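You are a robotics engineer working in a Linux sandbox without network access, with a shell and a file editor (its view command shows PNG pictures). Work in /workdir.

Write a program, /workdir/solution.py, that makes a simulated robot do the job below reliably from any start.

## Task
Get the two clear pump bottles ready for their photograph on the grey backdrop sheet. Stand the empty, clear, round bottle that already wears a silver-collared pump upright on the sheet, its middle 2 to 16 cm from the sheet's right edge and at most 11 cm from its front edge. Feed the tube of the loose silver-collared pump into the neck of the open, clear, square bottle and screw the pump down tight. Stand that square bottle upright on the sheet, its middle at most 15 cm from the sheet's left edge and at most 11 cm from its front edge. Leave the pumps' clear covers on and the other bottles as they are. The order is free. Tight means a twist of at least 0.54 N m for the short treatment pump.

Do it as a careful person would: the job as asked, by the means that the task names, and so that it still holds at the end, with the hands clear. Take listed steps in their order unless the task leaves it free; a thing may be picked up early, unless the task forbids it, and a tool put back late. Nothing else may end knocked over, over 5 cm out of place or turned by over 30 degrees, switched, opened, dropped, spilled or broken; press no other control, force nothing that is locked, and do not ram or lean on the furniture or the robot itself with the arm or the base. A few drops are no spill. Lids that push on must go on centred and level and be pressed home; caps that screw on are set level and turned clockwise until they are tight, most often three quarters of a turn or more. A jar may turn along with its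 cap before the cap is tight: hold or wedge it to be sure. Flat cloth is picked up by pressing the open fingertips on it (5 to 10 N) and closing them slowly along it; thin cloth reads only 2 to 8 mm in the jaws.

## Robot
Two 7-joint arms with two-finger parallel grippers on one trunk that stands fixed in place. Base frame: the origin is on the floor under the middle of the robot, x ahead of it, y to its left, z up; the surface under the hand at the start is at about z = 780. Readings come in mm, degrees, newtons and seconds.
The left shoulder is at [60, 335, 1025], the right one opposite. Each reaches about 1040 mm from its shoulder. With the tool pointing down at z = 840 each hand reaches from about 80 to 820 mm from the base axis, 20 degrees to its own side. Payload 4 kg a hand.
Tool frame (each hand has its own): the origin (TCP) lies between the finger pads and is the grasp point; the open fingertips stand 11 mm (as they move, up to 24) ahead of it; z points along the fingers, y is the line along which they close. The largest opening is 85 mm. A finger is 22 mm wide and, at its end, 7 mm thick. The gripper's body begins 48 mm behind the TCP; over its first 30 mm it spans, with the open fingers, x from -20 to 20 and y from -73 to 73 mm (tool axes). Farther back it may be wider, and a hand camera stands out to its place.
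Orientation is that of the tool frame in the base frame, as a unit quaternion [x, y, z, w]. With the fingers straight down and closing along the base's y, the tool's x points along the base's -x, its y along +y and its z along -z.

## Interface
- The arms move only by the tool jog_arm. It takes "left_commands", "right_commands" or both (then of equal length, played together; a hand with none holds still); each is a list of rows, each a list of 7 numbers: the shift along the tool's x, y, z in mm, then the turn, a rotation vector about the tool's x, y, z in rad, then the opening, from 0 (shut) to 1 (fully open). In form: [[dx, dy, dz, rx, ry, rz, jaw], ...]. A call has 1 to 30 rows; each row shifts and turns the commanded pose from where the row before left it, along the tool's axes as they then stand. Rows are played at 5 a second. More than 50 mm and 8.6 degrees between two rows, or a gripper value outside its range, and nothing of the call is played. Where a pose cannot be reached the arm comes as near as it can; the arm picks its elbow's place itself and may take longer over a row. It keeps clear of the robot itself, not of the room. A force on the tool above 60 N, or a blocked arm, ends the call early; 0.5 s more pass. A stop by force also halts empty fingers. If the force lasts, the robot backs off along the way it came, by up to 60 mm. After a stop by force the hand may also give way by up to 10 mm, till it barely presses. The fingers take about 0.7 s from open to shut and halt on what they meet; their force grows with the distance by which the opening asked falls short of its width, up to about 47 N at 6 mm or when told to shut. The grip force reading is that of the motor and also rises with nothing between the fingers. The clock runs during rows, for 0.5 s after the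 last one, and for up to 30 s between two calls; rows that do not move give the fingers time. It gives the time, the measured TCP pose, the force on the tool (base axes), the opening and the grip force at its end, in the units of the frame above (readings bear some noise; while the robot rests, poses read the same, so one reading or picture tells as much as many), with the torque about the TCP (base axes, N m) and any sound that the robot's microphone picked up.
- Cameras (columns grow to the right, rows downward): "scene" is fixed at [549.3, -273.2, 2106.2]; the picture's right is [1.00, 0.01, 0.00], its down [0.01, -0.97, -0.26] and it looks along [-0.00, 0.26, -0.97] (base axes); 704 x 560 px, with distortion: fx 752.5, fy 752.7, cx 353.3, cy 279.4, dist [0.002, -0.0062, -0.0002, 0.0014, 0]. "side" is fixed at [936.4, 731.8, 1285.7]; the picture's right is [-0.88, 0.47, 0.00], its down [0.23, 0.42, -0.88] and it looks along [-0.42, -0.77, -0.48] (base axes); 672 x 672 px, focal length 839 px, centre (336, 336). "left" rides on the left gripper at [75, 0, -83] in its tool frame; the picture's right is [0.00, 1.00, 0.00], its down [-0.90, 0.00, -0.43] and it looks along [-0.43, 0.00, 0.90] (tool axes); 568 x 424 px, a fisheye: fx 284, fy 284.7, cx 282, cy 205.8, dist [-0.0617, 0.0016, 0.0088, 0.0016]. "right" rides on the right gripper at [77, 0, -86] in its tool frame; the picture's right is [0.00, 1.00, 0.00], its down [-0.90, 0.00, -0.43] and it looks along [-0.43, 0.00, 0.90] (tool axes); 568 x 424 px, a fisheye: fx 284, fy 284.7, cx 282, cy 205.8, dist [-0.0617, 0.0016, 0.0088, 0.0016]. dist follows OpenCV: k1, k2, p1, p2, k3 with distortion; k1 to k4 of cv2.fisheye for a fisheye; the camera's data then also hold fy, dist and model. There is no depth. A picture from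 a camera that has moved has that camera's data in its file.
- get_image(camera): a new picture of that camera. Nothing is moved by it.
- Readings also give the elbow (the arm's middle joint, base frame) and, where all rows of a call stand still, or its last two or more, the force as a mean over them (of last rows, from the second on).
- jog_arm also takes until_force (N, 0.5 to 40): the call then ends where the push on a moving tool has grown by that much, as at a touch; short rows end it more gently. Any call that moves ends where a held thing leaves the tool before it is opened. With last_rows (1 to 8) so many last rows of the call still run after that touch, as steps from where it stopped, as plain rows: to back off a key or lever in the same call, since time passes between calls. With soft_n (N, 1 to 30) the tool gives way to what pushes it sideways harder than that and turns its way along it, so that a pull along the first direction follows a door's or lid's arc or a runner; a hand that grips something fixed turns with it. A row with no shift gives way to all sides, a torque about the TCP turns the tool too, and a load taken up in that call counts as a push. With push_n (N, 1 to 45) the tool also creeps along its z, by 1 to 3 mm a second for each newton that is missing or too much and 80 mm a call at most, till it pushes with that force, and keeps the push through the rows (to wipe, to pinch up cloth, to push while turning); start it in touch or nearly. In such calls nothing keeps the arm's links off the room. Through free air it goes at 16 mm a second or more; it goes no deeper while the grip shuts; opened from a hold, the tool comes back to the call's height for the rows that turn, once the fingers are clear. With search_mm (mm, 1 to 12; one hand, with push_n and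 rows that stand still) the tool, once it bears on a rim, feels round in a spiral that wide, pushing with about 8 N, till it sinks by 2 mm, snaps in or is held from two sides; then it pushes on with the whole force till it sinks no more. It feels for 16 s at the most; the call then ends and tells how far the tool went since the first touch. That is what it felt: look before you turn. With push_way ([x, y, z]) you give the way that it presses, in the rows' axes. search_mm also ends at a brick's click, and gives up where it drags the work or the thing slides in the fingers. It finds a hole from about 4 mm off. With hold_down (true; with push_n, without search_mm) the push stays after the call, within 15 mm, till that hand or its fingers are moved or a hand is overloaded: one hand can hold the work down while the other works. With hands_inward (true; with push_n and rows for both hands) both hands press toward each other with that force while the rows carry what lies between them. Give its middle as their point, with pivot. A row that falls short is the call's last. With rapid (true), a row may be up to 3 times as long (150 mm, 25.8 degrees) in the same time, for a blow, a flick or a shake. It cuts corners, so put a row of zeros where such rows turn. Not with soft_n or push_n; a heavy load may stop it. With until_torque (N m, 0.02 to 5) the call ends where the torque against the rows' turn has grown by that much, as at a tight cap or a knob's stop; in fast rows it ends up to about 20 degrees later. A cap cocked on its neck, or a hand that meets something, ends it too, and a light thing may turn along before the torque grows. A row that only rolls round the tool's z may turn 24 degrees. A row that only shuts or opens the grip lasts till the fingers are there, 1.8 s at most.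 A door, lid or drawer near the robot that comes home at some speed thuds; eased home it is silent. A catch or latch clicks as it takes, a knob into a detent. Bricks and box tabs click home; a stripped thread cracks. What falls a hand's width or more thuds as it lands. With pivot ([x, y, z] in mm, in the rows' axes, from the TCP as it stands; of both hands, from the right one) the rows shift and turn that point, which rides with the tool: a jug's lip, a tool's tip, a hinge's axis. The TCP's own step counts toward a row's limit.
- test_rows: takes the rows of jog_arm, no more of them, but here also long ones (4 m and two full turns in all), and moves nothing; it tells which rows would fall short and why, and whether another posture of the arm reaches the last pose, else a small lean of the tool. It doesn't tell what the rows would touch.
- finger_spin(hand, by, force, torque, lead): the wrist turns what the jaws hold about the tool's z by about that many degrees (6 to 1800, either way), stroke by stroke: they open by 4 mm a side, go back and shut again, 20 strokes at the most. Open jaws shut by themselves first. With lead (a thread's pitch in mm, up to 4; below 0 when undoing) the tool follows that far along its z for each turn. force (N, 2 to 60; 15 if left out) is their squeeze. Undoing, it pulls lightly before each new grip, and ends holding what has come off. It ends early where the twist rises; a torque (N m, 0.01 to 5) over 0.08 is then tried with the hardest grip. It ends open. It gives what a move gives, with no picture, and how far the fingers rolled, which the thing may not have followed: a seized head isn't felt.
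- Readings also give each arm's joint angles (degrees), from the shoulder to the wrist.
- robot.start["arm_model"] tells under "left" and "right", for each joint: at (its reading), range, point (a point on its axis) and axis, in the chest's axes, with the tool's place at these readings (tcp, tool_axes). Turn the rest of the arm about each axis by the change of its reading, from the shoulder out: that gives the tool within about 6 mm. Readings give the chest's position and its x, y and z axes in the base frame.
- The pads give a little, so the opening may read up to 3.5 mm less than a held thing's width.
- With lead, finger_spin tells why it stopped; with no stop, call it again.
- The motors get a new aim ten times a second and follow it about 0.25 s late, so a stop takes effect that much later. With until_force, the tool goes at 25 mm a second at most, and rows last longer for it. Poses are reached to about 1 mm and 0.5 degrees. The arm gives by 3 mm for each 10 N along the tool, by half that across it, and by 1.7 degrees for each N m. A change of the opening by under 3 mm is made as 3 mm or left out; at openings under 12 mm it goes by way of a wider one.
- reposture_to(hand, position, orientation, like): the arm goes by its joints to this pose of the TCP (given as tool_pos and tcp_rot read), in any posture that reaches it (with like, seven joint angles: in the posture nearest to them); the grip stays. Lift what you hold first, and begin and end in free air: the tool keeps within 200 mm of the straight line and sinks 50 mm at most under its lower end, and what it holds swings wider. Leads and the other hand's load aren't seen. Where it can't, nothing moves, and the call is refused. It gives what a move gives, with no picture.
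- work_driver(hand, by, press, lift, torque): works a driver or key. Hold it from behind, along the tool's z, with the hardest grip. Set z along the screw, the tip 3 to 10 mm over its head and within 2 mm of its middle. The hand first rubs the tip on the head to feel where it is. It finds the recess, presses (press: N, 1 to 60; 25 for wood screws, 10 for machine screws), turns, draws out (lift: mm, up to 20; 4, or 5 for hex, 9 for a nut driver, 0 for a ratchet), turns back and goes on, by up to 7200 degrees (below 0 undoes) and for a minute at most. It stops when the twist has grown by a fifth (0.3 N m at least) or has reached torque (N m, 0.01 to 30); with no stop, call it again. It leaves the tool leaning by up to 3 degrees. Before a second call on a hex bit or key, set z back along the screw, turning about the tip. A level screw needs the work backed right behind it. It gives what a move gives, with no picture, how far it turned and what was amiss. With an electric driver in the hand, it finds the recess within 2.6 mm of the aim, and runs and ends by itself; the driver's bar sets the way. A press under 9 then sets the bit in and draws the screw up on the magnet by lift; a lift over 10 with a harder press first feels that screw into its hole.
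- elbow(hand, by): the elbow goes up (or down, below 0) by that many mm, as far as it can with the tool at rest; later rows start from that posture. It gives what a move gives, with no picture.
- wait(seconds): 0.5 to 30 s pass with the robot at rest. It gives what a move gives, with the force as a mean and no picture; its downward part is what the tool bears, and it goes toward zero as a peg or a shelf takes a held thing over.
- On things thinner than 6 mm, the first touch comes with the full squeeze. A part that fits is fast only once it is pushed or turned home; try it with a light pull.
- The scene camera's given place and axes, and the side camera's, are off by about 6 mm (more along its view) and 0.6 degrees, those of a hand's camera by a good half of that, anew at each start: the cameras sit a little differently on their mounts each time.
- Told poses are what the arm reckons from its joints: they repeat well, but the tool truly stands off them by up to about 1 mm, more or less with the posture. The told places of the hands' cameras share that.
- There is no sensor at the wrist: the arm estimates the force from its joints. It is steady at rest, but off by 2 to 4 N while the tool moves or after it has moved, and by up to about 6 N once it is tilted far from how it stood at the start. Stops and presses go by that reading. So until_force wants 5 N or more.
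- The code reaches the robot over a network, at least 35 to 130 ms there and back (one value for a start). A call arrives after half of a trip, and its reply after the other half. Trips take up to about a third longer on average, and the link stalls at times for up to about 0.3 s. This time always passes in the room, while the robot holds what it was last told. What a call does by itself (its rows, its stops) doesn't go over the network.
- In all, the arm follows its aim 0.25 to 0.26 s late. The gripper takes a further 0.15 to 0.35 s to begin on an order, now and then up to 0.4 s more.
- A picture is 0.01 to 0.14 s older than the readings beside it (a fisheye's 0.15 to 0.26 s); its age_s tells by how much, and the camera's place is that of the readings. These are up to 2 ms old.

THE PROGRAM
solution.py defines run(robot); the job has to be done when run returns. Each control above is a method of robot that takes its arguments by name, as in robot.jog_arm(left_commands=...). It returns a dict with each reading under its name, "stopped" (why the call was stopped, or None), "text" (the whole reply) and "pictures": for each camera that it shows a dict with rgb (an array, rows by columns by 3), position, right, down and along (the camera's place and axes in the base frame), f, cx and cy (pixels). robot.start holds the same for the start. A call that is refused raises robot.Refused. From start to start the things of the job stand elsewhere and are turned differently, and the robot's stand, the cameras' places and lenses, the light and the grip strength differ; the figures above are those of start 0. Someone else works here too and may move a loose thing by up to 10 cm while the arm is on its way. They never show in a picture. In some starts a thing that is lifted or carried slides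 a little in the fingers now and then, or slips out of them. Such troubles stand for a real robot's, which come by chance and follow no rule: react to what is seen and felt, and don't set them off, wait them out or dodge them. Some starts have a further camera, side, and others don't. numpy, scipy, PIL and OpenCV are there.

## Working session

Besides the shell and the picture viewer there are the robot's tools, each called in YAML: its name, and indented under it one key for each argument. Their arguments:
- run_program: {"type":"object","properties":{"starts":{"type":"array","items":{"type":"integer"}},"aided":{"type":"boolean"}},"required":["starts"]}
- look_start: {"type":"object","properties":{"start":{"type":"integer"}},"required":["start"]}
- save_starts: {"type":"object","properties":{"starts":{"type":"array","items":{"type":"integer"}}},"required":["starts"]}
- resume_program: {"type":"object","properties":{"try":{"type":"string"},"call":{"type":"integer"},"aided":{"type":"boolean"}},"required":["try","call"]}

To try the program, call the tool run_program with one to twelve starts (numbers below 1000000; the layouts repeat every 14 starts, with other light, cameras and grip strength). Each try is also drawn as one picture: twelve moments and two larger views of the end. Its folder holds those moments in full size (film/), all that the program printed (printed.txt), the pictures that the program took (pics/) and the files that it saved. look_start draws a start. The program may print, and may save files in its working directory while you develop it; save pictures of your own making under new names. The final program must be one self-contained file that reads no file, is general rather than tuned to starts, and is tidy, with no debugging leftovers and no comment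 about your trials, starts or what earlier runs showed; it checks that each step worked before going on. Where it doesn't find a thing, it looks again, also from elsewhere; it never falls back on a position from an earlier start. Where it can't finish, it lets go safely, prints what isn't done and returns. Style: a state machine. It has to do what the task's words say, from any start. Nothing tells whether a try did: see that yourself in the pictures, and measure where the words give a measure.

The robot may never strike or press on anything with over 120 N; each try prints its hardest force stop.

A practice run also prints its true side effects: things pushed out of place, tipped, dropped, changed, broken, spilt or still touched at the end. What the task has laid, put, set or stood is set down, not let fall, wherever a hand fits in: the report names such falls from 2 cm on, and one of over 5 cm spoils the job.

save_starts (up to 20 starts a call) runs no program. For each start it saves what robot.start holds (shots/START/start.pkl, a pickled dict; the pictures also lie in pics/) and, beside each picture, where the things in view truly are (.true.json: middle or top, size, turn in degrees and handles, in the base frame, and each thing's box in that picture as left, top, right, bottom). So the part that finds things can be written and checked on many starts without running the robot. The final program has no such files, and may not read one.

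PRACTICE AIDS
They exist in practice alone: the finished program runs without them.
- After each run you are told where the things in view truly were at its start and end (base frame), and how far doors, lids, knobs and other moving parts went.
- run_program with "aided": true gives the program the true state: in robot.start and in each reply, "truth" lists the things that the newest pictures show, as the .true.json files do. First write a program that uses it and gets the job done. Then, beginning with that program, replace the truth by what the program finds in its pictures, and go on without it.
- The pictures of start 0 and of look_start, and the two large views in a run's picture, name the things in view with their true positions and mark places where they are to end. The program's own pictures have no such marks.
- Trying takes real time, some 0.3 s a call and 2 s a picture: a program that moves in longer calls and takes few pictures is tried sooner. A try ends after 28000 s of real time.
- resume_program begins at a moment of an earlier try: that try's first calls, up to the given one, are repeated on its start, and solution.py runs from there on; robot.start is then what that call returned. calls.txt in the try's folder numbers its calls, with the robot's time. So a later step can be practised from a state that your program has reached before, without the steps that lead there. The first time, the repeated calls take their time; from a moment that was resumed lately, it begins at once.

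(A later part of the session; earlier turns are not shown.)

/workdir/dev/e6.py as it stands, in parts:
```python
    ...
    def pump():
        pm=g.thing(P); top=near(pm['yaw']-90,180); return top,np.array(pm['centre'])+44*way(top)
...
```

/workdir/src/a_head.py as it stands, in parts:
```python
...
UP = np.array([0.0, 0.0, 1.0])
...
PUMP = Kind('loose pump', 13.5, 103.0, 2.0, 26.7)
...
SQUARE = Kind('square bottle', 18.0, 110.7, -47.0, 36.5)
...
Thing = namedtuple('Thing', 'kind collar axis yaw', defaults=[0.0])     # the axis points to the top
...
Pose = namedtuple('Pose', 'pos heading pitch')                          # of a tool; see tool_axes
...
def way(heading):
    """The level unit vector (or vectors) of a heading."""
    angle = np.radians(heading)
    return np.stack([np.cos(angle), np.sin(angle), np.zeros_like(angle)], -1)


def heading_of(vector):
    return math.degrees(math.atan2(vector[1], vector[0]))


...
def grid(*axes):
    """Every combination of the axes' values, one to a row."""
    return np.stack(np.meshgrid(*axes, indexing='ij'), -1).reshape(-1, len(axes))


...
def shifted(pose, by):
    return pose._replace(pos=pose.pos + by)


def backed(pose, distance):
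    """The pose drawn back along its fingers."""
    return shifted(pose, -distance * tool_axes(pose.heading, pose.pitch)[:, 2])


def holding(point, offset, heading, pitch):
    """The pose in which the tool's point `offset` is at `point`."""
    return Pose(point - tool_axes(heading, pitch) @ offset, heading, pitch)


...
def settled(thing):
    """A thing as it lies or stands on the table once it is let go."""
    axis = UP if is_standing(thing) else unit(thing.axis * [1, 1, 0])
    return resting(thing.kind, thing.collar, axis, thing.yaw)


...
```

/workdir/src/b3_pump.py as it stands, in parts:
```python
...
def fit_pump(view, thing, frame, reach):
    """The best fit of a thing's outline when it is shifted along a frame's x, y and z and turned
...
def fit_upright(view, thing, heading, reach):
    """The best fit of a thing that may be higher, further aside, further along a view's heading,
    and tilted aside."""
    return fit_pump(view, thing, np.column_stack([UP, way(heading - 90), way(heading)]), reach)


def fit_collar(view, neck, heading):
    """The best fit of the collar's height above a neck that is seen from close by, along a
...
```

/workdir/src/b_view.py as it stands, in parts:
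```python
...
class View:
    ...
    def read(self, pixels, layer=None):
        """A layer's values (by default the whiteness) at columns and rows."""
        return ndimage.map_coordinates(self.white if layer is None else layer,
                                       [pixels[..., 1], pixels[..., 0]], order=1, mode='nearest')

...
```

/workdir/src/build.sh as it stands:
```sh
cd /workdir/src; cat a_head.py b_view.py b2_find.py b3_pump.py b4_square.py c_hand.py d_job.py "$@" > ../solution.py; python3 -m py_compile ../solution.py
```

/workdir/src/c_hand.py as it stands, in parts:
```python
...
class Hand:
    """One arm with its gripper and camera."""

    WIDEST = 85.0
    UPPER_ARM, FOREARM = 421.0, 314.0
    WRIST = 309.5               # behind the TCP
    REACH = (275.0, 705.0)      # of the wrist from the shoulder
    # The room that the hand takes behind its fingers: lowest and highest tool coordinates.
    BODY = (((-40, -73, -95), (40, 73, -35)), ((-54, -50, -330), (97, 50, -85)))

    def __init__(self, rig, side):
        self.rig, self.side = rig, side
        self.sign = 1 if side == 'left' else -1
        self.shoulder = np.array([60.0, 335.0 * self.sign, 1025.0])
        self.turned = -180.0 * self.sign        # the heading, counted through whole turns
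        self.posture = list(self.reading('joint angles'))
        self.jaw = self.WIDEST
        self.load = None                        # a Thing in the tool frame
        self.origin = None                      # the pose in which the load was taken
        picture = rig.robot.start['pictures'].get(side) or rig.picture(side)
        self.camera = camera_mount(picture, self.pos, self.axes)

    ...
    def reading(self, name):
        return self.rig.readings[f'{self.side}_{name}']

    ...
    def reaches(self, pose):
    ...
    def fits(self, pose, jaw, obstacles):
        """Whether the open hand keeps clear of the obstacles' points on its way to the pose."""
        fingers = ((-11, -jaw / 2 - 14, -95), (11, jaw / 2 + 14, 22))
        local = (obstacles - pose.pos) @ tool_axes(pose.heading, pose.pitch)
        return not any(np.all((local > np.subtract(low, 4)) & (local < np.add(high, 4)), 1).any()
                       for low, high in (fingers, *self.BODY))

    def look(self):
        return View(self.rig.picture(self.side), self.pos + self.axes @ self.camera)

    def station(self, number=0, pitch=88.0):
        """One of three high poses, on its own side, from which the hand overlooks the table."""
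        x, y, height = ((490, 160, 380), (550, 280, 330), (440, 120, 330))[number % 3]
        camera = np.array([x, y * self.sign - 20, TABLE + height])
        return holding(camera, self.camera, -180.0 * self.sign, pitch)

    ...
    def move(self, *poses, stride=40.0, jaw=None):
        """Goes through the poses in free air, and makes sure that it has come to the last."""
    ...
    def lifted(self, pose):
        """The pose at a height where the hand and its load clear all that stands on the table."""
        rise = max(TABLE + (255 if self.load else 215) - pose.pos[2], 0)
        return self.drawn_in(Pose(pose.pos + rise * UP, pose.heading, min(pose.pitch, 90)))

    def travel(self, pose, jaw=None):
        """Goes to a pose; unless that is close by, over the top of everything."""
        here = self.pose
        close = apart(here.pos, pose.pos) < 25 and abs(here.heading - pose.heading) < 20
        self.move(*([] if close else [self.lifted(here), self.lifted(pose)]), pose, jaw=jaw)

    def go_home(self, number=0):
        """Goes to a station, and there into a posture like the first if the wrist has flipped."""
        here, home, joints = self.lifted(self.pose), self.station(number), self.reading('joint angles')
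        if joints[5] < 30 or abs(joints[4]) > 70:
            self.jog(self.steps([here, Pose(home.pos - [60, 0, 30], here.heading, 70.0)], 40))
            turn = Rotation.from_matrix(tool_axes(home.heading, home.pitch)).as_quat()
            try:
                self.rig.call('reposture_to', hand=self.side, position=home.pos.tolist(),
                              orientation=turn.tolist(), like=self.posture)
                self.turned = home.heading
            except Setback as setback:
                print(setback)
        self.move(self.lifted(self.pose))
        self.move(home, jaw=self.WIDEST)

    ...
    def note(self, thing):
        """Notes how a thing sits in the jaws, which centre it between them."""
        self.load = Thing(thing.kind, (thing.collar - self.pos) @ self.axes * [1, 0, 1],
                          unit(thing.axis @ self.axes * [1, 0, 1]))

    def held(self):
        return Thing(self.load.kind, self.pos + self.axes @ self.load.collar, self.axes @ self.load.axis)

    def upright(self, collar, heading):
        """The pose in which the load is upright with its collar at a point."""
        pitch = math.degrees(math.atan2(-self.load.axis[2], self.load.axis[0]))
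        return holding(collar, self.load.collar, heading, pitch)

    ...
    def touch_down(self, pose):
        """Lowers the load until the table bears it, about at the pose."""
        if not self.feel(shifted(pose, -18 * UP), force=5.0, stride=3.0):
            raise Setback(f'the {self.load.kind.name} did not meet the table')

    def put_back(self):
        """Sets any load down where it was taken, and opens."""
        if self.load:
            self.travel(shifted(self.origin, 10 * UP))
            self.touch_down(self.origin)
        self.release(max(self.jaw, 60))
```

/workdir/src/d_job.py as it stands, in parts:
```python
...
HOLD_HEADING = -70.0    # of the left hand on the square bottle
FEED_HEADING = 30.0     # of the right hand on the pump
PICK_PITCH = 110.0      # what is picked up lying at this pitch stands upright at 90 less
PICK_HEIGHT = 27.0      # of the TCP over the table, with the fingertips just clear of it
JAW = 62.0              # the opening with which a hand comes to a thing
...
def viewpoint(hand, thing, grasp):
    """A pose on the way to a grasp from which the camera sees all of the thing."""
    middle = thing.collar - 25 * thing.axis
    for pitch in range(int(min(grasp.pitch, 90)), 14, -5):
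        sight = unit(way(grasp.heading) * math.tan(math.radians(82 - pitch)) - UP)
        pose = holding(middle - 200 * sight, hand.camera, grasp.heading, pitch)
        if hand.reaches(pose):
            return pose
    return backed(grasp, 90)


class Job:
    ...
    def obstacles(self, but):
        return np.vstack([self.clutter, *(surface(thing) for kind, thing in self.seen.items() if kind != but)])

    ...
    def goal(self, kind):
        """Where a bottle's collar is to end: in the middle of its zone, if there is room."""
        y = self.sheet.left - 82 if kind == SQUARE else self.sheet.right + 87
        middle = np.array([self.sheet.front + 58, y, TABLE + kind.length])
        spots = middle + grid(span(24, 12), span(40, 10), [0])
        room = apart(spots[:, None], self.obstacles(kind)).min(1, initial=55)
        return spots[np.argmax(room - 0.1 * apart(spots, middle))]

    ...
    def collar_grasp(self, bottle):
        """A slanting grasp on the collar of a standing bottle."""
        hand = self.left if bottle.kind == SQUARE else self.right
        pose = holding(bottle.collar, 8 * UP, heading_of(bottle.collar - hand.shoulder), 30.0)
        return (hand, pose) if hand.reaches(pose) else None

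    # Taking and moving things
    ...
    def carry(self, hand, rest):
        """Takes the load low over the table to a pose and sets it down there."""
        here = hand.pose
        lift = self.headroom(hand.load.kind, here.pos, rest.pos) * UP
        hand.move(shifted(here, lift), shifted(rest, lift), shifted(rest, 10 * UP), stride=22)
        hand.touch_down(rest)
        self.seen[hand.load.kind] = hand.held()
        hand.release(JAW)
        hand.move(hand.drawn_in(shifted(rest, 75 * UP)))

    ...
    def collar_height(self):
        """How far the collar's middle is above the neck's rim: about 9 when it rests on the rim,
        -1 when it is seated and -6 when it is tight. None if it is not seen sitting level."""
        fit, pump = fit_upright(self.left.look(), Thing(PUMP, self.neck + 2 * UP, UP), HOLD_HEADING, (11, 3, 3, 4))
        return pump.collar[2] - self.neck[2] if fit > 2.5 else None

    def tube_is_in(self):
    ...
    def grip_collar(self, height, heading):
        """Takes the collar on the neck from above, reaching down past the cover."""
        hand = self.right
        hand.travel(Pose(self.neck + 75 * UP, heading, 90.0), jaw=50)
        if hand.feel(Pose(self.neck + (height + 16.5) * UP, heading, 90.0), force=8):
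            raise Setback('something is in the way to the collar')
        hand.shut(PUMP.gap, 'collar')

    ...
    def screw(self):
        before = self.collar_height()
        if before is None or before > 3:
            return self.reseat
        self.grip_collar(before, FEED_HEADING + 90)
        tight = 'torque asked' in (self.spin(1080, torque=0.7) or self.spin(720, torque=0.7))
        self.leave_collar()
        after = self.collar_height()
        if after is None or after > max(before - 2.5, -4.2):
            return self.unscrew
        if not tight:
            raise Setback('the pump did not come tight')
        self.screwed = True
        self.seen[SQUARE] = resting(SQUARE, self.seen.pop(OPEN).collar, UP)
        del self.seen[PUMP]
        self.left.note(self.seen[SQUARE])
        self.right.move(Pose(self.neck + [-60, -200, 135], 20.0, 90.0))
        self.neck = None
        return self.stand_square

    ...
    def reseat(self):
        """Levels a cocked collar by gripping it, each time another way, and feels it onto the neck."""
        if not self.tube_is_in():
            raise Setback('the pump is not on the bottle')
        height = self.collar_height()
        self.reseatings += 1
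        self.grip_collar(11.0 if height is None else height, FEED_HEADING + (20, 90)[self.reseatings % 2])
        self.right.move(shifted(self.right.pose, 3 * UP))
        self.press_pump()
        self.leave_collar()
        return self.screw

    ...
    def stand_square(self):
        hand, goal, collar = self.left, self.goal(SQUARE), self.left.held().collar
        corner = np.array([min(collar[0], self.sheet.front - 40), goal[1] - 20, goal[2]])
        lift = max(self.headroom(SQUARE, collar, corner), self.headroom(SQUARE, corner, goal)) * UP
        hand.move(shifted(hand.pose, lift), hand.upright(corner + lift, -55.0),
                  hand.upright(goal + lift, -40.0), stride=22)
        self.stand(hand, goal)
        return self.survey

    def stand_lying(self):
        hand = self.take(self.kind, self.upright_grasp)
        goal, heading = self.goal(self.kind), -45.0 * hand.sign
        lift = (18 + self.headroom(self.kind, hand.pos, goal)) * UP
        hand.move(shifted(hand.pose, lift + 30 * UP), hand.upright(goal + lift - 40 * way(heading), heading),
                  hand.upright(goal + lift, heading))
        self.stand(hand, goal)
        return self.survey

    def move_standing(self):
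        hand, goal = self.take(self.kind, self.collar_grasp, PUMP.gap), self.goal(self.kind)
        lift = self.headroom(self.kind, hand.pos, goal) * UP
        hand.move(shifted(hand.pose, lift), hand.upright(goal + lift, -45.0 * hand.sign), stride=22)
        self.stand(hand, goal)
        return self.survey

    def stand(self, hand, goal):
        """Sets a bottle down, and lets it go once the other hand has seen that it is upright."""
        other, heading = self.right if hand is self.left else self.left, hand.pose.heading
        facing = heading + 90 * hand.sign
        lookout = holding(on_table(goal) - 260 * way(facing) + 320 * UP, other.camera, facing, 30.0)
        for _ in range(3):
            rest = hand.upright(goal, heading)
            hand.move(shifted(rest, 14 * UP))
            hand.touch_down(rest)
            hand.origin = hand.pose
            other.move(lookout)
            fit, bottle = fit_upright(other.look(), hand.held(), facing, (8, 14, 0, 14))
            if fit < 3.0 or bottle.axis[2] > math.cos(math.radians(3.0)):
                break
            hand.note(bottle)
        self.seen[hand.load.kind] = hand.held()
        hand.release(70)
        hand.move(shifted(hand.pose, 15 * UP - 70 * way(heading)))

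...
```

```bash
cd /workdir/src; python3 - <<'E'
def sub(f,*pairs):
    s=open(f).read()
    for a,b in pairs:
        assert s.count(a)==1,(f,a,s.count(a))
        s=s.replace(a,b)
    open(f,'w').write(s)
sub('c_hand.py',
("""    REACH = (275.0, 705.0)      # of the wrist from the shoulder
""","""    REACH = (275.0, 705.0)      # of the wrist from the shoulder
    POSTURE = [-5.0, 40.0, -50.0, 57.0, 28.0, 96.0, 144.0]      # joint angles far from their stops
"""),
("""        self.posture = list(self.reading('joint angles'))
""",""),
("""        \"\"\"Goes to a station, and there into a posture like the first if the wrist has flipped.\"\"\"
        here, home, joints = self.lifted(self.pose), self.station(number), self.reading('joint angles')
        if joints[5] < 30 or abs(joints[4]) > 70:
""","""        \"\"\"Goes to a station, and into the usual posture if the shoulder or wrist has flipped.\"\"\"
        here, home, joints = self.lifted(self.pose), self.station(number), self.reading('joint angles')
        if abs(joints[0]) > 90 or joints[1] < -10 or abs(joints[4]) > 70 or joints[5] < 30:
"""),
("like=self.posture","like=self.POSTURE"),
("""        \"\"\"Lowers the load until the table bears it, about at the pose.\"\"\"
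""","""        \"\"\"Lowers the load until the table bears it: at the pose, or sooner if it has slid.\"\"\"
"""),
("self.travel(shifted(self.origin, 10 * UP))","self.travel(shifted(self.origin, 20 * UP))"),
)
sub('d_job.py',
("""            return pose
    return backed(grasp, 90)
""","""            return pose
    return backed(grasp, 62)
"""),
("""        \"\"\"A slanting grasp on the collar of a standing bottle.\"\"\"
        hand = self.left if bottle.kind == SQUARE else self.right
        pose = holding(bottle.collar, 8 * UP, heading_of(bottle.collar - hand.shoulder), 30.0)
        return (hand, pose) if hand.reaches(pose) else None
""","""        \"\"\"A slanting grasp on the collar of a standing bottle, with which it can reach its goal.\"\"\"
        hand = self.left if bottle.kind == SQUARE else self.right
        for pitch, heading in grid((45, 60, 30, 75), (45, 20, 70, 95)) * [1, -hand.sign]:
            pose = holding(bottle.collar, 8 * UP, heading, pitch)
            rest = holding(self.goal(bottle.kind), 8 * UP, -STAND_HEADING * hand.sign, pitch)
            if all(map(hand.reaches, (backed(pose, 62), pose, rest))):
                if hand.fits(pose, JAW, self.obstacles(bottle.kind)):
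                    return hand, pose
        return None
"""),
("""PICK_PITCH = 110.0 ""","""STAND_HEADING = 45.0    # inward, of a hand that stands a bottle on its own side
PICK_PITCH = 110.0 """),
("hand.move(shifted(here, lift), shifted(rest, lift), shifted(rest, 10 * UP), stride=22)","hand.move(shifted(here, lift), shifted(rest, lift), stride=22)"),
("""        fit, pump = fit_upright(self.left.look(), Thing(PUMP, self.neck + 2 * UP, UP), HOLD_HEADING, (11, 3, 3, 4))
        return pump.collar[2] - self.neck[2] if fit > 2.5 else None
""","""        fit, height = fit_collar(self.left.look(), self.neck, HOLD_HEADING)
        return height if fit > 1.05 else None
"""),
("""about 9 when it rests on the rim,
        -1 when it is seated and -6 when it is tight. None if it is not seen sitting level.""","""about 10 when it rests on the rim,
        0 when it is seated and -5 when it is tight. None if it is not seen there."""),
("hand.travel(Pose(self.neck + 75 * UP, heading, 90.0), jaw=50)","hand.travel(Pose(self.neck + 75 * UP, heading, 90.0), jaw=JAW)"),
("if before is None or before > 3:","if before is None or before > 2.5:"),
("max(before - 2.5, -4.2)","max(before - 2.5, -3.2)"),
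("""        height = self.collar_height()
        self.reseatings += 1
        self.grip_collar(11.0 if height is None else height, FEED_HEADING + (20, 90)[self.reseatings % 2])
""","""        self.reseatings += 1
        self.grip_collar(11.0, FEED_HEADING + (20, 90)[self.reseatings % 2])
"""),
("hand.upright(goal + lift, -40.0), stride=22)","hand.upright(goal + lift, -STAND_HEADING), stride=22)"),
("goal, heading = self.goal(self.kind), -45.0 * hand.sign","goal, heading = self.goal(self.kind), -STAND_HEADING * hand.sign"),
("hand.upright(goal + lift, -45.0 * hand.sign), stride=22)","hand.upright(goal + lift, -STAND_HEADING * hand.sign), stride=22)"),
("""        for _ in range(3):
            rest = hand.upright(goal, heading)
            hand.move(shifted(rest, 14 * UP))
            hand.touch_down(rest)
            hand.origin = hand.pose
            other.move(lookout)
            fit, bottle = fit_upright(other.look(), hand.held(), facing, (8, 14, 0, 14))
            if fit < 3.0 or bottle.axis[2] > math.cos(math.radians(3.0)):
                break
            hand.note(bottle)
""","""        for tries_left in (2, 1, 0):
            hand.touch_down(hand.upright(goal, heading))
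            hand.origin = hand.pose
            hand.note(settled(hand.held()))
            other.move(lookout)
            fit, bottle = fit_upright(other.look(), hand.held(), facing, (8, 14, 0, 14))
            if not tries_left or fit < 3.0 or bottle.axis[2] > math.cos(math.radians(3.0)):
                break
            hand.note(bottle)
            hand.move(shifted(hand.pose, 14 * UP), hand.upright(goal + 14 * UP, heading))
"""),
)
E
grep -n "fit_upright" *.py | head; sed -n '/def fit_upright/,/^def fit_collar/p' b3_pump.py; cd /workdir;  cut -c1-170 runs/016_start9806/log.txt | sed 's/ F \[[^]]*\]//; s/ J \[[^]]*\]//' | sed -n '/== fetch_pump/,/== recover/p' | head -22 | tail -8
```

```text
b3_pump.py:84:def fit_upright(view, thing, heading, reach):
d_job.py:433:            fit, bottle = fit_upright(other.look(), hand.held(), facing, (8, 14, 0, 14))
z_aid.py:61:        if _depth[0] == 0 or name in ('walls',) or (_depth[0] == 1 and name in ('fit_upright', 'fit_tube', 'fit_resting')) or (_depth[0] == 1 and name == 'fit_open'): LOG('    ' + name, _show(out), *(['aim', a[3]] if name == 'find_tip' else []))
z_aid.py:64:for _s in 'find_sheet find_again still_there fit_open fit_upright fit_tube find_tip walls fit_resting find_pumps find_open best_view'.split(): _spy(_s)
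def fit_upright(view, thing, heading, reach):
    """The best fit of a thing that may be higher, further aside, further along a view's heading,
    and tilted aside."""
    return fit_pump(view, thing, np.column_stack([UP, way(heading - 90), way(heading)]), reach)


def fit_collar(view, neck, heading):
      in hand short treatment pump [-27.  -17.4 153.9] -140.0 90
!! t54 fetch_pump SETBACK the loose pump slipped out of the right hand
== recover
== fetch_pump
t115 r [ 535.6 -153.3 1047.8] 53 90 gap 62.5   
t119 r [ 486.5 -128.5  903.2] -50 90 gap 62.5   
  pic 20 right
    walls -0.0043604523
```

```bash
cd /workdir/src; python3 - <<'E'
def sub(f,*pairs):
    s=open(f).read()
    for a,b in pairs:
        assert s.count(a)==1,(f,a,s.count(a))
        s=s.replace(a,b)
    open(f,'w').write(s)
sub('b3_pump.py',('''def fit_upright(view, thing, heading, reach):
    """The best fit of a thing that may be higher, further aside, further along a view's heading,
    and tilted aside."""
    return fit_pump(view, thing, np.column_stack([UP, way(heading - 90), way(heading)]), reach)
''','''def fit_upright(view, thing, heading):
    """The best fit of a thing that may be shifted and tilted across a view's heading."""
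    return fit_pump(view, thing, np.column_stack([UP, way(heading - 90), way(heading)]), (8, 14, 0, 14))
'''))
sub('d_job.py',("facing, (8, 14, 0, 14))","facing)"))
sub('z_aid.py',("fit_upright fit_tube find_tip","fit_upright fit_collar fit_tube find_tip"),("'fit_tube', 'fit_resting')","'fit_tube', 'fit_resting', 'fit_collar')"))
E
sh build.sh z_aid.py y_fault.py; cd /workdir;  cut -c1-170 runs/016_start9806/log.txt | sed 's/ F \[[^]]*\]//; s/ J \[[^]]*\]//' | sed -n '/== fetch_pump/,/== recover/p' | head -17 | tail -7; grep find_things runs/016_start9806/log.txt | cut -c1-100
```

```text
t48 r [ 540.7 -221.7  840.9] 180 110 gap 62.5   
t50 r [ 553.2 -221.5  807.1] 180 110 gap 62.5   
t52 r [ 553.1 -221.7  807.4] 180 110 gap 27.4   
t54 r [ 558.9 -158.9  946.6] 118 68 gap 0.0 stopped in row 12 (right hand): the held thing left the tool; the command
      in hand short treatment pump [-27.  -17.4 153.9] -140.0 90
!! t54 fetch_pump SETBACK the loose pump slipped out of the right hand
== recover
    find_things (loose pump [ 560.5 -222.   793.5] [-57.  -0.   0.], round bottle [ 859.8 -119.2  79
    find_things (loose pump [ 530.7 -187.1  793.5] [ 37. -44.   0.], round bottle [ 859.1 -118.9  79
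```

run_program:
  starts: [5603,9806,11207,11211,8405,16811,18204,19601,5610]
  aided: true

```text
start 5603: the program ran to its end; ended at 359 s after 163 calls; force stops 0; side effects: none; picture: runs/017_start5603/film.png
truly, at the start (base frame, mm): round bottle middle [808.0, -134.0, 799.0], turned 103.0 degrees; backdrop's right end top [768.0, -265.0, 780.0], turned -90.0 degrees; square bottle middle [611.0, 15.0, 838.0], turned 99.0 degrees; backdrop's left end top [768.0, 168.0, 780.0], turned -90.0 degrees; overcap middle [537.0, -204.0, 793.0], turned -90.0 degrees; clear square bottle pump head middle [535.0, -204.0, 793.0], slid to -0.0 (shut 0.0, open 5.0); short treatment pump middle [603.0, -204.0, 793.0], turned -90.0 degrees; round bottle middle [767.0, 11.0, 799.0], turned 2.0 degrees; round bottle middle [805.0, 11.0, 799.0], turned 2.0 degrees
truly, at the end (base frame, mm): round bottle middle [766.0, -264.0, 843.0], turned 56.0 degrees; backdrop's right end top [768.0, -265.0, 780.0], turned -90.0 degrees; square bottle middle [766.0, 164.0, 838.0], turned 132.0 degrees; backdrop's left end top [768.0, 168.0, 780.0], turned -90.0 degrees; overcap middle [766.0, 164.0, 915.0], turned -47.0 degrees; clear square bottle pump head middle [766.0, 164.0, 917.0], slid to -0.0 (shut 0.0, open 5.0); overcap middle [766.0, -264.0, 923.0], turned 56.0 degrees; clear round bottle pump head middle [766.0, -264.0, 925.0], slid to -0.0 (shut 0.0, open 5.0); short treatment pump middle [766.0, 164.0, 849.0], turned -47.0 degrees; treatment pump middle [766.0, -264.0, 853.0], turned 56.0 degrees; round bottle middle [767.0, 11.0, 799.0], turned 2.0 degrees; round bottle middle [805.0, 11.0, 799.0], turned 2.0 degrees; slim bottle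 middle [845.0, 310.0, 854.0], turned -90.0 degrees; round bottle middle [843.0, 12.0, 799.0], turned 1.0 degrees; overcap middle [840.0, 445.0, 946.0], turned -90.0 degrees; brown slim bottle pump head middle [840.0, 445.0, 948.0], slid to -0.0 (shut 0.0, open 5.0)
truly, parts that move: clear square bottle pump head slides from 0 (shut) to 5 (open) mm: -0 at the start, -0 to -0 on the way, -0 at the end; brown slim bottle pump head slides from 0 (shut) to 5 (open) mm: -0 at the start, -0 to -0 on the way, -0 at the end; clear round bottle pump head slides from 0 (shut) to 5 (open) mm: -0 at the start, -0 to -0 on the way, -0 at the end; clear lotion sample bottle pump head slides from 0 (shut) to 5 (open) mm: -0 at the start, -0 to -0 on the way, -0 at the end
FAULT drop square bottle stand_square
t166 stand_square SLID square bottle [-14.   7. -13.] now [646.0, 162.0, 839.0] 133.0 5 hands [14, 405]
t167 stand_square SETBACK FAULT left behind
Both bottles stand ready on the sheet. t=359 16 states ['move_standing']

start 9806: the program ran to its end; ended at 353 s after 154 calls; force stops 0; side effects: none; picture: runs/017_start9806/film.png
truly, at the start (base frame, mm): round bottle middle [808.0, -134.0, 799.0], turned 103.0 degrees; backdrop's right end top [768.0, -265.0, 780.0], turned -90.0 degrees; square bottle middle [600.0, 16.0, 838.0], turned -29.0 degrees; backdrop's left end top [768.0, 168.0, 780.0], turned -90.0 degrees; overcap middle [537.0, -221.0, 794.0], turned -89.0 degrees; clear square bottle pump head middle [535.0, -221.0, 794.0], slid to -0.0 (shut 0.0, open 5.0); short treatment pump middle [603.0, -221.0, 794.0], turned -89.0 degrees; round bottle middle [767.0, 11.0, 799.0], turned 2.0 degrees
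truly, at the end (base frame, mm): round bottle middle [765.0, -264.0, 843.0], turned 57.0 degrees; backdrop's right end top [768.0, -265.0, 780.0], turned -90.0 degrees; square bottle middle [766.0, 166.0, 838.0], turned -46.0 degrees; backdrop's left end top [768.0, 168.0, 780.0], turned -90.0 degrees; overcap middle [766.0, 166.0, 915.0], turned -113.0 degrees; clear square bottle pump head middle [766.0, 166.0, 917.0], slid to -0.0 (shut 0.0, open 5.0); overcap middle [765.0, -264.0, 923.0], turned 57.0 degrees; clear round bottle pump head middle [765.0, -264.0, 925.0], slid to -0.0 (shut 0.0, open 5.0); short treatment pump middle [766.0, 166.0, 849.0], turned -113.0 degrees; treatment pump middle [765.0, -264.0, 853.0], turned 57.0 degrees; round bottle middle [767.0, 11.0, 799.0], turned 2.0 degrees; round bottle middle [805.0, 11.0, 799.0], turned 2.0 degrees; slim bottle middle [845.0, 310.0, 854.0], turned -90.0 degrees; round bottle middle [843.0, 12.0, 799.0], turned 1.0 degrees; overcap middle [840.0, 445.0, 946.0], turned -90.0 degrees; brown slim bottle pump head middle [840.0, 445.0, 948.0], slid to -0.0 (shut 0.0, open 5.0)
truly, parts that move: clear square bottle pump head slides from 0 (shut) to 5 (open) mm: -0 at the start, -0 to -0 on the way, -0 at the end; brown slim bottle pump head slides from 0 (shut) to 5 (open) mm: -0 at the start, -0 to -0 on the way, -0 at the end; clear round bottle pump head slides from 0 (shut) to 5 (open) mm: -0 at the start, -0 to -0 on the way, -0 at the end; clear lotion sample bottle pump head slides from 0 (shut) to 5 (open) mm: -0 at the start, -0 to -0 on the way, -0 at the end
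FAULT no press
t130 reseat MOVED short treatment pump [ 4. -2. -8.] now [578.0, 28.0, 855.0] 35.0 6 hands [28, 60]
Both bottles stand ready on the sheet. t=353 17 states ['reseat', 'reseat']

start 11207: the program ran to its end; ended at 373 s after 188 calls; force stops 0; side effects: none; picture: runs/017_start11207/film.png
truly, at the start (base frame, mm): round bottle middle [758.0, -83.0, 799.0], turned 103.0 degrees; backdrop's right end top [718.0, -215.0, 780.0], turned -90.0 degrees; square bottle middle [569.0, 60.0, 838.0], turned -134.0 degrees; backdrop's left end top [718.0, 218.0, 780.0], turned -90.0 degrees; overcap middle [487.0, -171.0, 794.0], turned -89.0 degrees; clear square bottle pump head middle [485.0, -171.0, 794.0], slid to -0.0 (shut 0.0, open 5.0); short treatment pump middle [553.0, -171.0, 794.0], turned -89.0 degrees; round bottle middle [717.0, 61.0, 799.0], turned 2.0 degrees; slim bottle middle [795.0, 360.0, 854.0], turned -90.0 degrees; round bottle middle [755.0, 61.0, 799.0], turned 2.0 degrees; slim bottle middle [785.0, 425.0, 854.0], turned -90.0 degrees; overcap middle [790.0, 495.0, 946.0], turned -90.0 degrees; round bottle middle [793.0, 62.0, 799.0], turned 1.0 degrees; brown slim bottle pump head middle [790.0, 495.0, 948.0], slid to -0.0 (shut 0.0, open 5.0); medium treatment pump middle [790.0, 495.0, 864.0], turned -90.0 degrees; round bottle middle [830.0, 64.0, 799.0], turned -179.0 degrees
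truly, at the end (base frame, mm): round bottle middle [717.0, -215.0, 843.0], turned 57.0 degrees; backdrop's right end top [718.0, -215.0, 780.0], turned -90.0 degrees; square bottle middle [717.0, 216.0, 838.0], turned -136.0 degrees; backdrop's left end top [718.0, 218.0, 780.0], turned -90.0 degrees; overcap middle [717.0, -215.0, 923.0], turned 57.0 degrees; clear round bottle pump head middle [716.0, -215.0, 925.0], slid to -0.0 (shut 0.0, open 5.0); treatment pump middle [717.0, -215.0, 853.0], turned 57.0 degrees; overcap middle [717.0, 216.0, 915.0], turned -115.0 degrees; clear square bottle pump head middle [717.0, 216.0, 917.0], slid to -0.0 (shut 0.0, open 5.0); short treatment pump middle [717.0, 216.0, 849.0], turned -115.0 degrees; round bottle middle [717.0, 61.0, 799.0], turned 2.0 degrees; round bottle middle [755.0, 61.0, 799.0], turned 2.0 degrees; round bottle middle [793.0, 62.0, 799.0], turned 1.0 degrees; round bottle middle [830.0, 64.0, 799.0], turned -179.0 degrees; slim bottle middle [795.0, 360.0, 854.0], turned -90.0 degrees; overcap middle [827.0, -497.0, 927.0], turned -90.0 degrees
truly, parts that move: clear square bottle pump head slides from 0 (shut) to 5 (open) mm: -0 at the start, -0 to -0 on the way, -0 at the end; brown slim bottle pump head slides from 0 (shut) to 5 (open) mm: -0 at the start, -0 to -0 on the way, -0 at the end; clear round bottle pump head slides from 0 (shut) to 5 (open) mm: -0 at the start, -0 to -0 on the way, -0 at the end; clear lotion sample bottle pump head slides from 0 (shut) to 5 (open) mm: -0 at the start, -0 to -0 on the way, -0 at the end
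FAULT goal
FAULT goal
Both bottles stand ready on the sheet. t=372 17 states ['move_standing', 'move_standing']

start 11211: the program ran to its end; ended at 422 s after 217 calls; force stops 0; side effects: none; picture: runs/017_start11211/film.png
truly, at the start (base frame, mm): round bottle middle [758.0, -84.0, 799.0], turned 103.0 degrees; backdrop's right end top [718.0, -215.0, 780.0], turned -90.0 degrees; square bottle middle [577.0, 70.0, 838.0], turned -90.0 degrees; backdrop's left end top [718.0, 218.0, 780.0], turned -90.0 degrees; overcap middle [487.0, -171.0, 794.0], turned -89.0 degrees; clear square bottle pump head middle [485.0, -171.0, 794.0], slid to -0.0 (shut 0.0, open 5.0); short treatment pump middle [553.0, -171.0, 794.0], turned -89.0 degrees; round bottle middle [717.0, 61.0, 799.0], turned 2.0 degrees; round bottle middle [755.0, 61.0, 799.0], turned 2.0 degrees
truly, at the end (base frame, mm): round bottle middle [716.0, -217.0, 843.0], turned 58.0 degrees; backdrop's right end top [718.0, -215.0, 780.0], turned -90.0 degrees; square bottle middle [717.0, 205.0, 838.0], turned -46.0 degrees; backdrop's left end top [718.0, 218.0, 780.0], turned -90.0 degrees; overcap middle [716.0, -217.0, 923.0], turned 58.0 degrees; clear round bottle pump head middle [716.0, -217.0, 925.0], slid to -0.0 (shut 0.0, open 5.0); overcap middle [717.0, 205.0, 915.0], turned -114.0 degrees; clear square bottle pump head middle [717.0, 205.0, 917.0], slid to -0.0 (shut 0.0, open 5.0); treatment pump middle [716.0, -217.0, 853.0], turned 58.0 degrees; short treatment pump middle [717.0, 205.0, 849.0], turned -114.0 degrees; round bottle middle [717.0, 61.0, 799.0], turned 2.0 degrees; round bottle middle [755.0, 61.0, 799.0], turned 2.0 degrees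; round bottle middle [793.0, 62.0, 799.0], turned 1.0 degrees; round bottle middle [830.0, 64.0, 799.0], turned -179.0 degrees; slim bottle middle [795.0, 360.0, 854.0], turned -90.0 degrees; overcap middle [827.0, -497.0, 927.0], turned -90.0 degrees
truly, parts that move: clear square bottle pump head slides from 0 (shut) to 5 (open) mm: -0 at the start, -0 to -0 on the way, -0 at the end; brown slim bottle pump head slides from 0 (shut) to 5 (open) mm: -0 at the start, -0 to -0 on the way, -0 at the end; clear round bottle pump head slides from 0 (shut) to 5 (open) mm: -0 at the start, -0 to -0 on the way, -0 at the end; clear lotion sample bottle pump head slides from 0 (shut) to 5 (open) mm: -0 at the start, -0 to -0 on the way, -0 at the end
FAULT goal
FAULT goal
t344 move_standing SETBACK the right hand missed the round bottle
Both bottles stand ready on the sheet. t=422 20 states ['move_standing', 'move_standing', 'move_standing']

start 8405: the program ran to its end; ended at 352 s after 183 calls; force stops 0; side effects: none; picture: runs/017_start8405/film.png
truly, at the start (base frame, mm): round bottle middle [758.0, -134.0, 799.0], turned 103.0 degrees; backdrop's right end top [718.0, -265.0, 780.0], turned -90.0 degrees; square bottle middle [575.0, -12.0, 838.0], turned -114.0 degrees; backdrop's left end top [718.0, 168.0, 780.0], turned -90.0 degrees; overcap middle [487.0, -221.0, 794.0], turned -89.0 degrees; clear square bottle pump head middle [485.0, -221.0, 794.0], slid to -0.0 (shut 0.0, open 5.0); short treatment pump middle [553.0, -221.0, 794.0], turned -89.0 degrees; round bottle middle [717.0, 11.0, 799.0], turned 2.0 degrees; slim bottle middle [795.0, 310.0, 854.0], turned -90.0 degrees; round bottle middle [755.0, 11.0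, 799.0], turned 2.0 degrees; slim bottle middle [785.0, 375.0, 854.0], turned -90.0 degrees; overcap middle [790.0, 445.0, 946.0], turned -90.0 degrees; brown slim bottle pump head middle [790.0, 445.0, 948.0], slid to -0.0 (shut 0.0, open 5.0); round bottle middle [793.0, 12.0, 799.0], turned 1.0 degrees; medium treatment pump middle [790.0, 445.0, 864.0], turned -90.0 degrees; round bottle middle [830.0, 14.0, 799.0], turned -179.0 degrees
truly, at the end (base frame, mm): round bottle middle [718.0, -263.0, 843.0], turned 11.0 degrees; backdrop's right end top [718.0, -265.0, 780.0], turned -90.0 degrees; square bottle middle [715.0, 168.0, 838.0], turned -135.0 degrees; backdrop's left end top [718.0, 168.0, 780.0], turned -90.0 degrees; overcap middle [715.0, 168.0, 915.0], turned -111.0 degrees; clear square bottle pump head middle [715.0, 168.0, 917.0], slid to -0.0 (shut 0.0, open 5.0); overcap middle [718.0, -263.0, 923.0], turned 11.0 degrees; clear round bottle pump head middle [718.0, -263.0, 925.0], slid to -0.0 (shut 0.0, open 5.0); short treatment pump middle [715.0, 168.0, 849.0], turned -111.0 degrees; treatment pump middle [718.0, -263.0, 853.0], turned 11.0 degrees; round bottle middle [717.0, 11.0, 799.0], turned 2.0 degrees; slim bottle middle [795.0, 310.0, 854.0], turned -90.0 degrees; round bottle middle [755.0, 11.0, 799.0], turned 2.0 degrees; round bottle middle [793.0, 12.0, 799.0], turned 1.0 degrees; overcap middle [790.0, 445.0, 946.0], turned -90.0 degrees; brown slim bottle pump head middle [790.0, 445.0, 948.0], slid to -0.0 (shut 0.0, open 5.0)
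truly, parts that move: clear square bottle pump head slides from 0 (shut) to 5 (open) mm: -0 at the start, -0 to -0 on the way, -0 at the end; brown slim bottle pump head slides from 0 (shut) to 5 (open) mm: -0 at the start, -0 to -0 on the way, -0 at the end; clear round bottle pump head slides from 0 (shut) to 5 (open) mm: -0 at the start, -0 to -0 on the way, -0 at the end; clear lotion sample bottle pump head slides from 0 (shut) to 5 (open) mm: -0 at the start, -0 to -0 on the way, -0 at the end
FAULT drop round bottle stand_lying
t231 stand_lying SLID round bottle [-18. -11.  -5.] now [712.0, -243.0, 799.0] -37.0 90 hands [514, 91]
t231 stand_lying SETBACK the round bottle slipped out of the right hand
Both bottles stand ready on the sheet. t=352 18 states []

start 16811: the program ran to its end; ended at 328 s after 146 calls; force stops 0; side effects: none; picture: runs/017_start16811/film.png
truly, at the start (base frame, mm): round bottle middle [758.0, -83.0, 799.0], turned 103.0 degrees; backdrop's right end top [718.0, -215.0, 780.0], turned -90.0 degrees; square bottle middle [577.0, 70.0, 838.0], turned -90.0 degrees; backdrop's left end top [718.0, 218.0, 780.0], turned -90.0 degrees; overcap middle [487.0, -171.0, 794.0], turned -89.0 degrees; clear square bottle pump head middle [485.0, -171.0, 794.0], slid to -0.0 (shut 0.0, open 5.0); short treatment pump middle [553.0, -171.0, 794.0], turned -89.0 degrees; round bottle middle [717.0, 61.0, 799.0], turned 2.0 degrees; round bottle middle [755.0, 61.0, 799.0], turned 2.0 degrees
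truly, at the end (base frame, mm): round bottle middle [711.0, -221.0, 843.0], turned 56.0 degrees; backdrop's right end top [718.0, -215.0, 780.0], turned -90.0 degrees; square bottle middle [712.0, 218.0, 838.0], turned -45.0 degrees; backdrop's left end top [718.0, 218.0, 780.0], turned -90.0 degrees; overcap middle [711.0, -221.0, 923.0], turned 56.0 degrees; clear round bottle pump head middle [711.0, -221.0, 925.0], slid to -0.0 (shut 0.0, open 5.0); overcap middle [712.0, 218.0, 915.0], turned -126.0 degrees; clear square bottle pump head middle [712.0, 219.0, 917.0], slid to -0.0 (shut 0.0, open 5.0); treatment pump middle [711.0, -221.0, 853.0], turned 56.0 degrees; short treatment pump middle [712.0, 218.0, 849.0], turned -126.0 degrees; round bottle middle [717.0, 61.0, 799.0], turned 2.0 degrees; round bottle middle [755.0, 61.0, 799.0], turned 2.0 degrees; round bottle middle [793.0, 62.0, 799.0], turned 1.0 degrees; round bottle middle [830.0, 64.0, 799.0], turned -179.0 degrees; slim bottle middle [795.0, 360.0, 854.0], turned -90.0 degrees; overcap middle [827.0, -497.0, 927.0], turned -90.0 degrees
truly, parts that move: clear square bottle pump head slides from 0 (shut) to 5 (open) mm: -0 at the start, -0 to -0 on the way, -0 at the end; clear round bottle pump head slides from 0 (shut) to 5 (open) mm: -0 at the start, -0 to -0 on the way, -0 at the end; clear lotion sample bottle pump head slides from 0 (shut) to 5 (open) mm: -0 at the start, -0 to -0 on the way, -0 at the end
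FAULT drop loose pump feed_tube
t54 feed_tube SLID short treatment pump [-96.  -1.  33.] now [555.0, 29.0, 871.0] 51.0 18 hands [36, 150]
t56 feed_tube SETBACK the loose pump slipped out of the right hand
t100 reseat MOVED short treatment pump [ 0. -2. -9.] now [557.0, 27.0, 864.0] 41.0 12 hands [38, 44]
t111 reseat MOVED short treatment pump [ -2.   1. -10.] now [557.0, 29.0, 853.0] 36.0 0 hands [29, 60]
Both bottles stand ready on the sheet. t=328 17 states ['reseat', 'reseat']

start 18204: the program ran to its end; ended at 321 s after 156 calls; force stops 0; side effects: none; picture: runs/017_start18204/film.png
truly, at the start (base frame, mm): round bottle middle [808.0, -84.0, 799.0], turned 103.0 degrees; backdrop's right end top [768.0, -215.0, 780.0], turned -90.0 degrees; square bottle middle [594.0, 42.0, 838.0], turned -5.0 degrees; backdrop's left end top [768.0, 218.0, 780.0], turned -90.0 degrees; overcap middle [537.0, -154.0, 793.0], turned -90.0 degrees; clear square bottle pump head middle [535.0, -154.0, 793.0], slid to -0.0 (shut 0.0, open 5.0); short treatment pump middle [603.0, -154.0, 793.0], turned -90.0 degrees
truly, at the end (base frame, mm): round bottle middle [771.0, -213.0, 843.0], turned 56.0 degrees; backdrop's right end top [768.0, -215.0, 780.0], turned -90.0 degrees; square bottle middle [768.0, 216.0, 839.0], turned 44.0 degrees; backdrop's left end top [768.0, 218.0, 780.0], turned -90.0 degrees; overcap middle [771.0, -213.0, 924.0], turned 56.0 degrees; clear round bottle pump head middle [771.0, -213.0, 925.0], slid to -0.0 (shut 0.0, open 5.0); overcap middle [768.0, 216.0, 915.0], turned -47.0 degrees; clear square bottle pump head middle [768.0, 216.0, 917.0], slid to -0.0 (shut 0.0, open 5.0); treatment pump middle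 [771.0, -213.0, 853.0], turned 56.0 degrees; short treatment pump middle [768.0, 216.0, 849.0], turned -47.0 degrees; round bottle middle [767.0, 61.0, 799.0], turned 2.0 degrees; round bottle middle [805.0, 61.0, 799.0], turned 2.0 degrees; round bottle middle [843.0, 62.0, 799.0], turned 1.0 degrees; slim bottle middle [845.0, 360.0, 854.0], turned -90.0 degrees; round bottle middle [880.0, 64.0, 799.0], turned -179.0 degrees
truly, parts that move: clear square bottle pump head slides from 0 (shut) to 5 (open) mm: -0 at the start, -0 to -0 on the way, -0 at the end; clear round bottle pump head slides from 0 (shut) to 5 (open) mm: -0 at the start, -0 to -0 on the way, -0 at the end; clear lotion sample bottle pump head slides from 0 (shut) to 5 (open) mm: -0 at the start, -0 to -0 on the way, -0 at the end
FAULT no press
t118 reseat MOVED short treatment pump [ -1.  -1. -13.] now [573.0, 31.0, 853.0] 102.0 0 hands [32, 47]
Both bottles stand ready on the sheet. t=321 17 states ['reseat', 'reseat']

start 19601: the program ran to its end; ended at 693 s after 451 calls; force stops 0; side effects: none; picture: runs/017_start19601/film.png
truly, at the start (base frame, mm): round bottle middle [758.0, -84.0, 799.0], turned 103.0 degrees; backdrop's right end top [718.0, -215.0, 780.0], turned -90.0 degrees; square bottle middle [573.0, 49.0, 838.0], turned 141.0 degrees; backdrop's left end top [718.0, 218.0, 780.0], turned -90.0 degrees; overcap middle [487.0, -171.0, 794.0], turned -89.0 degrees; clear square bottle pump head middle [485.0, -171.0, 794.0], slid to -0.0 (shut 0.0, open 5.0); short treatment pump middle [553.0, -171.0, 794.0], turned -89.0 degrees; round bottle middle [717.0, 61.0, 799.0], turned 2.0 degrees; round bottle middle [755.0, 61.0, 799.0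], turned 2.0 degrees
truly, at the end (base frame, mm): round bottle middle [758.0, -84.0, 799.0], turned 103.0 degrees; backdrop's right end top [718.0, -215.0, 780.0], turned -90.0 degrees; square bottle middle [561.0, 29.0, 838.0], turned 108.0 degrees; backdrop's left end top [718.0, 218.0, 780.0], turned -90.0 degrees; short treatment pump middle [553.0, -171.0, 794.0], turned -89.0 degrees; clear square bottle pump head middle [485.0, -171.0, 794.0], slid to -0.0 (shut 0.0, open 5.0); overcap middle [487.0, -171.0, 794.0], turned -89.0 degrees; round bottle middle [717.0, 61.0, 799.0], turned 2.0 degrees; round bottle middle [755.0, 61.0, 799.0], turned 2.0 degrees; round bottle middle [793.0, 62.0, 799.0], turned 1.0 degrees; treatment pump middle [768.0, -81.0, 799.0], turned 103.0 degrees; round bottle middle [830.0, 64.0, 799.0], turned -179.0 degrees; slim bottle middle [795.0, 360.0, 854.0], turned -90.0 degrees; clear round bottle pump head middle [839.0, -65.0, 799.0], slid to -0.0 (shut 0.0, open 5.0); overcap middle [837.0, -66.0, 799.0], turned 103.0 degrees; slim bottle middle [785.0, 425.0, 854.0], turned -90.0 degrees
truly, parts that move: clear square bottle pump head slides from 0 (shut) to 5 (open) mm: -0 at the start, -0 to -0 on the way, -0 at the end; brown slim bottle pump head slides from 0 (shut) to 5 (open) mm: -0 at the start, -0 to -0 on the way, -0 at the end; clear round bottle pump head slides from 0 (shut) to 5 (open) mm: -0 at the start, -0 to -0 on the way, -0 at the end
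t34 hold_square SETBACK the square bottle has left the work spot
t81 hold_square SETBACK the square bottle has left the work spot
t128 hold_square SETBACK the square bottle has left the work spot
t175 hold_square SETBACK the square bottle has left the work spot
t220 hold_square SETBACK the square bottle has left the work spot
t265 hold_square SETBACK the square bottle has left the work spot
t312 hold_square SETBACK the square bottle has left the work spot
t358 hold_square SETBACK the square bottle has left the work spot
t404 hold_square SETBACK the square bottle has left the work spot
Not done: the round bottle was not seen standing in its place. t=693 59 states []

start 5610: the program ran to its end; ended at 385 s after 190 calls; force stops 0; side effects: none; picture: runs/017_start5610/film.png
truly, at the start (base frame, mm): round bottle middle [758.0, -84.0, 799.0], turned 103.0 degrees; backdrop's right end top [718.0, -215.0, 780.0], turned -90.0 degrees; square bottle middle [571.0, 68.0, 838.0], turned 26.0 degrees; backdrop's left end top [718.0, 218.0, 780.0], turned -90.0 degrees; overcap middle [487.0, -154.0, 793.0], turned -90.0 degrees; clear square bottle pump head middle [485.0, -154.0, 793.0], slid to -0.0 (shut 0.0, open 5.0); short treatment pump middle [553.0, -154.0, 793.0], turned -90.0 degrees; round bottle middle [717.0, 61.0, 799.0], turned 2.0 degrees; round bottle middle [755.0, 61.0, 799.0], turned 2.0 degrees
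truly, at the end (base frame, mm): round bottle middle [718.0, -215.0, 843.0], turned 56.0 degrees; backdrop's right end top [718.0, -215.0, 780.0], turned -90.0 degrees; square bottle middle [718.0, 216.0, 839.0], turned 45.0 degrees; backdrop's left end top [718.0, 218.0, 780.0], turned -90.0 degrees; overcap middle [718.0, -215.0, 923.0], turned 56.0 degrees; clear round bottle pump head middle [718.0, -215.0, 925.0], slid to -0.0 (shut 0.0, open 5.0); overcap middle [718.0, 216.0, 915.0], turned -44.0 degrees; clear square bottle pump head middle [718.0, 216.0, 917.0], slid to -0.0 (shut 0.0, open 5.0); treatment pump middle [718.0, -215.0, 853.0], turned 56.0 degrees; short treatment pump middle [718.0, 216.0, 849.0], turned -44.0 degrees; round bottle middle [717.0, 61.0, 799.0], turned 2.0 degrees; round bottle middle [755.0, 61.0, 799.0], turned 2.0 degrees; round bottle middle [793.0, 62.0, 799.0], turned 1.0 degrees; slim bottle middle [795.0, 360.0, 854.0], turned -90.0 degrees; round bottle middle [830.0, 64.0, 799.0], turned -179.0 degrees; overcap middle [827.0, -497.0, 927.0], turned -90.0 degrees
truly, parts that move: clear square bottle pump head slides from 0 (shut) to 5 (open) mm: -0 at the start, -0 to -0 on the way, -0 at the end; clear round bottle pump head slides from 0 (shut) to 5 (open) mm: -0 at the start, -0 to -0 on the way, -0 at the end; clear lotion sample bottle pump head slides from 0 (shut) to 5 (open) mm: -0 at the start, -0 to -0 on the way, -0 at the end; brown slim bottle pump head slides from 0 (shut) to 5 (open) mm: -0 at the start, -0 to -0 on the way, -0 at the end
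FAULT drop square bottle stand_square
t153 stand_square SLID square bottle [-30. -22.  55.] now [668.0, 179.0, 813.0] 94.0 84 hands [68, 445]
t154 stand_square SETBACK FAULT left behind
Both bottles stand ready on the sheet. t=385 18 states []
```

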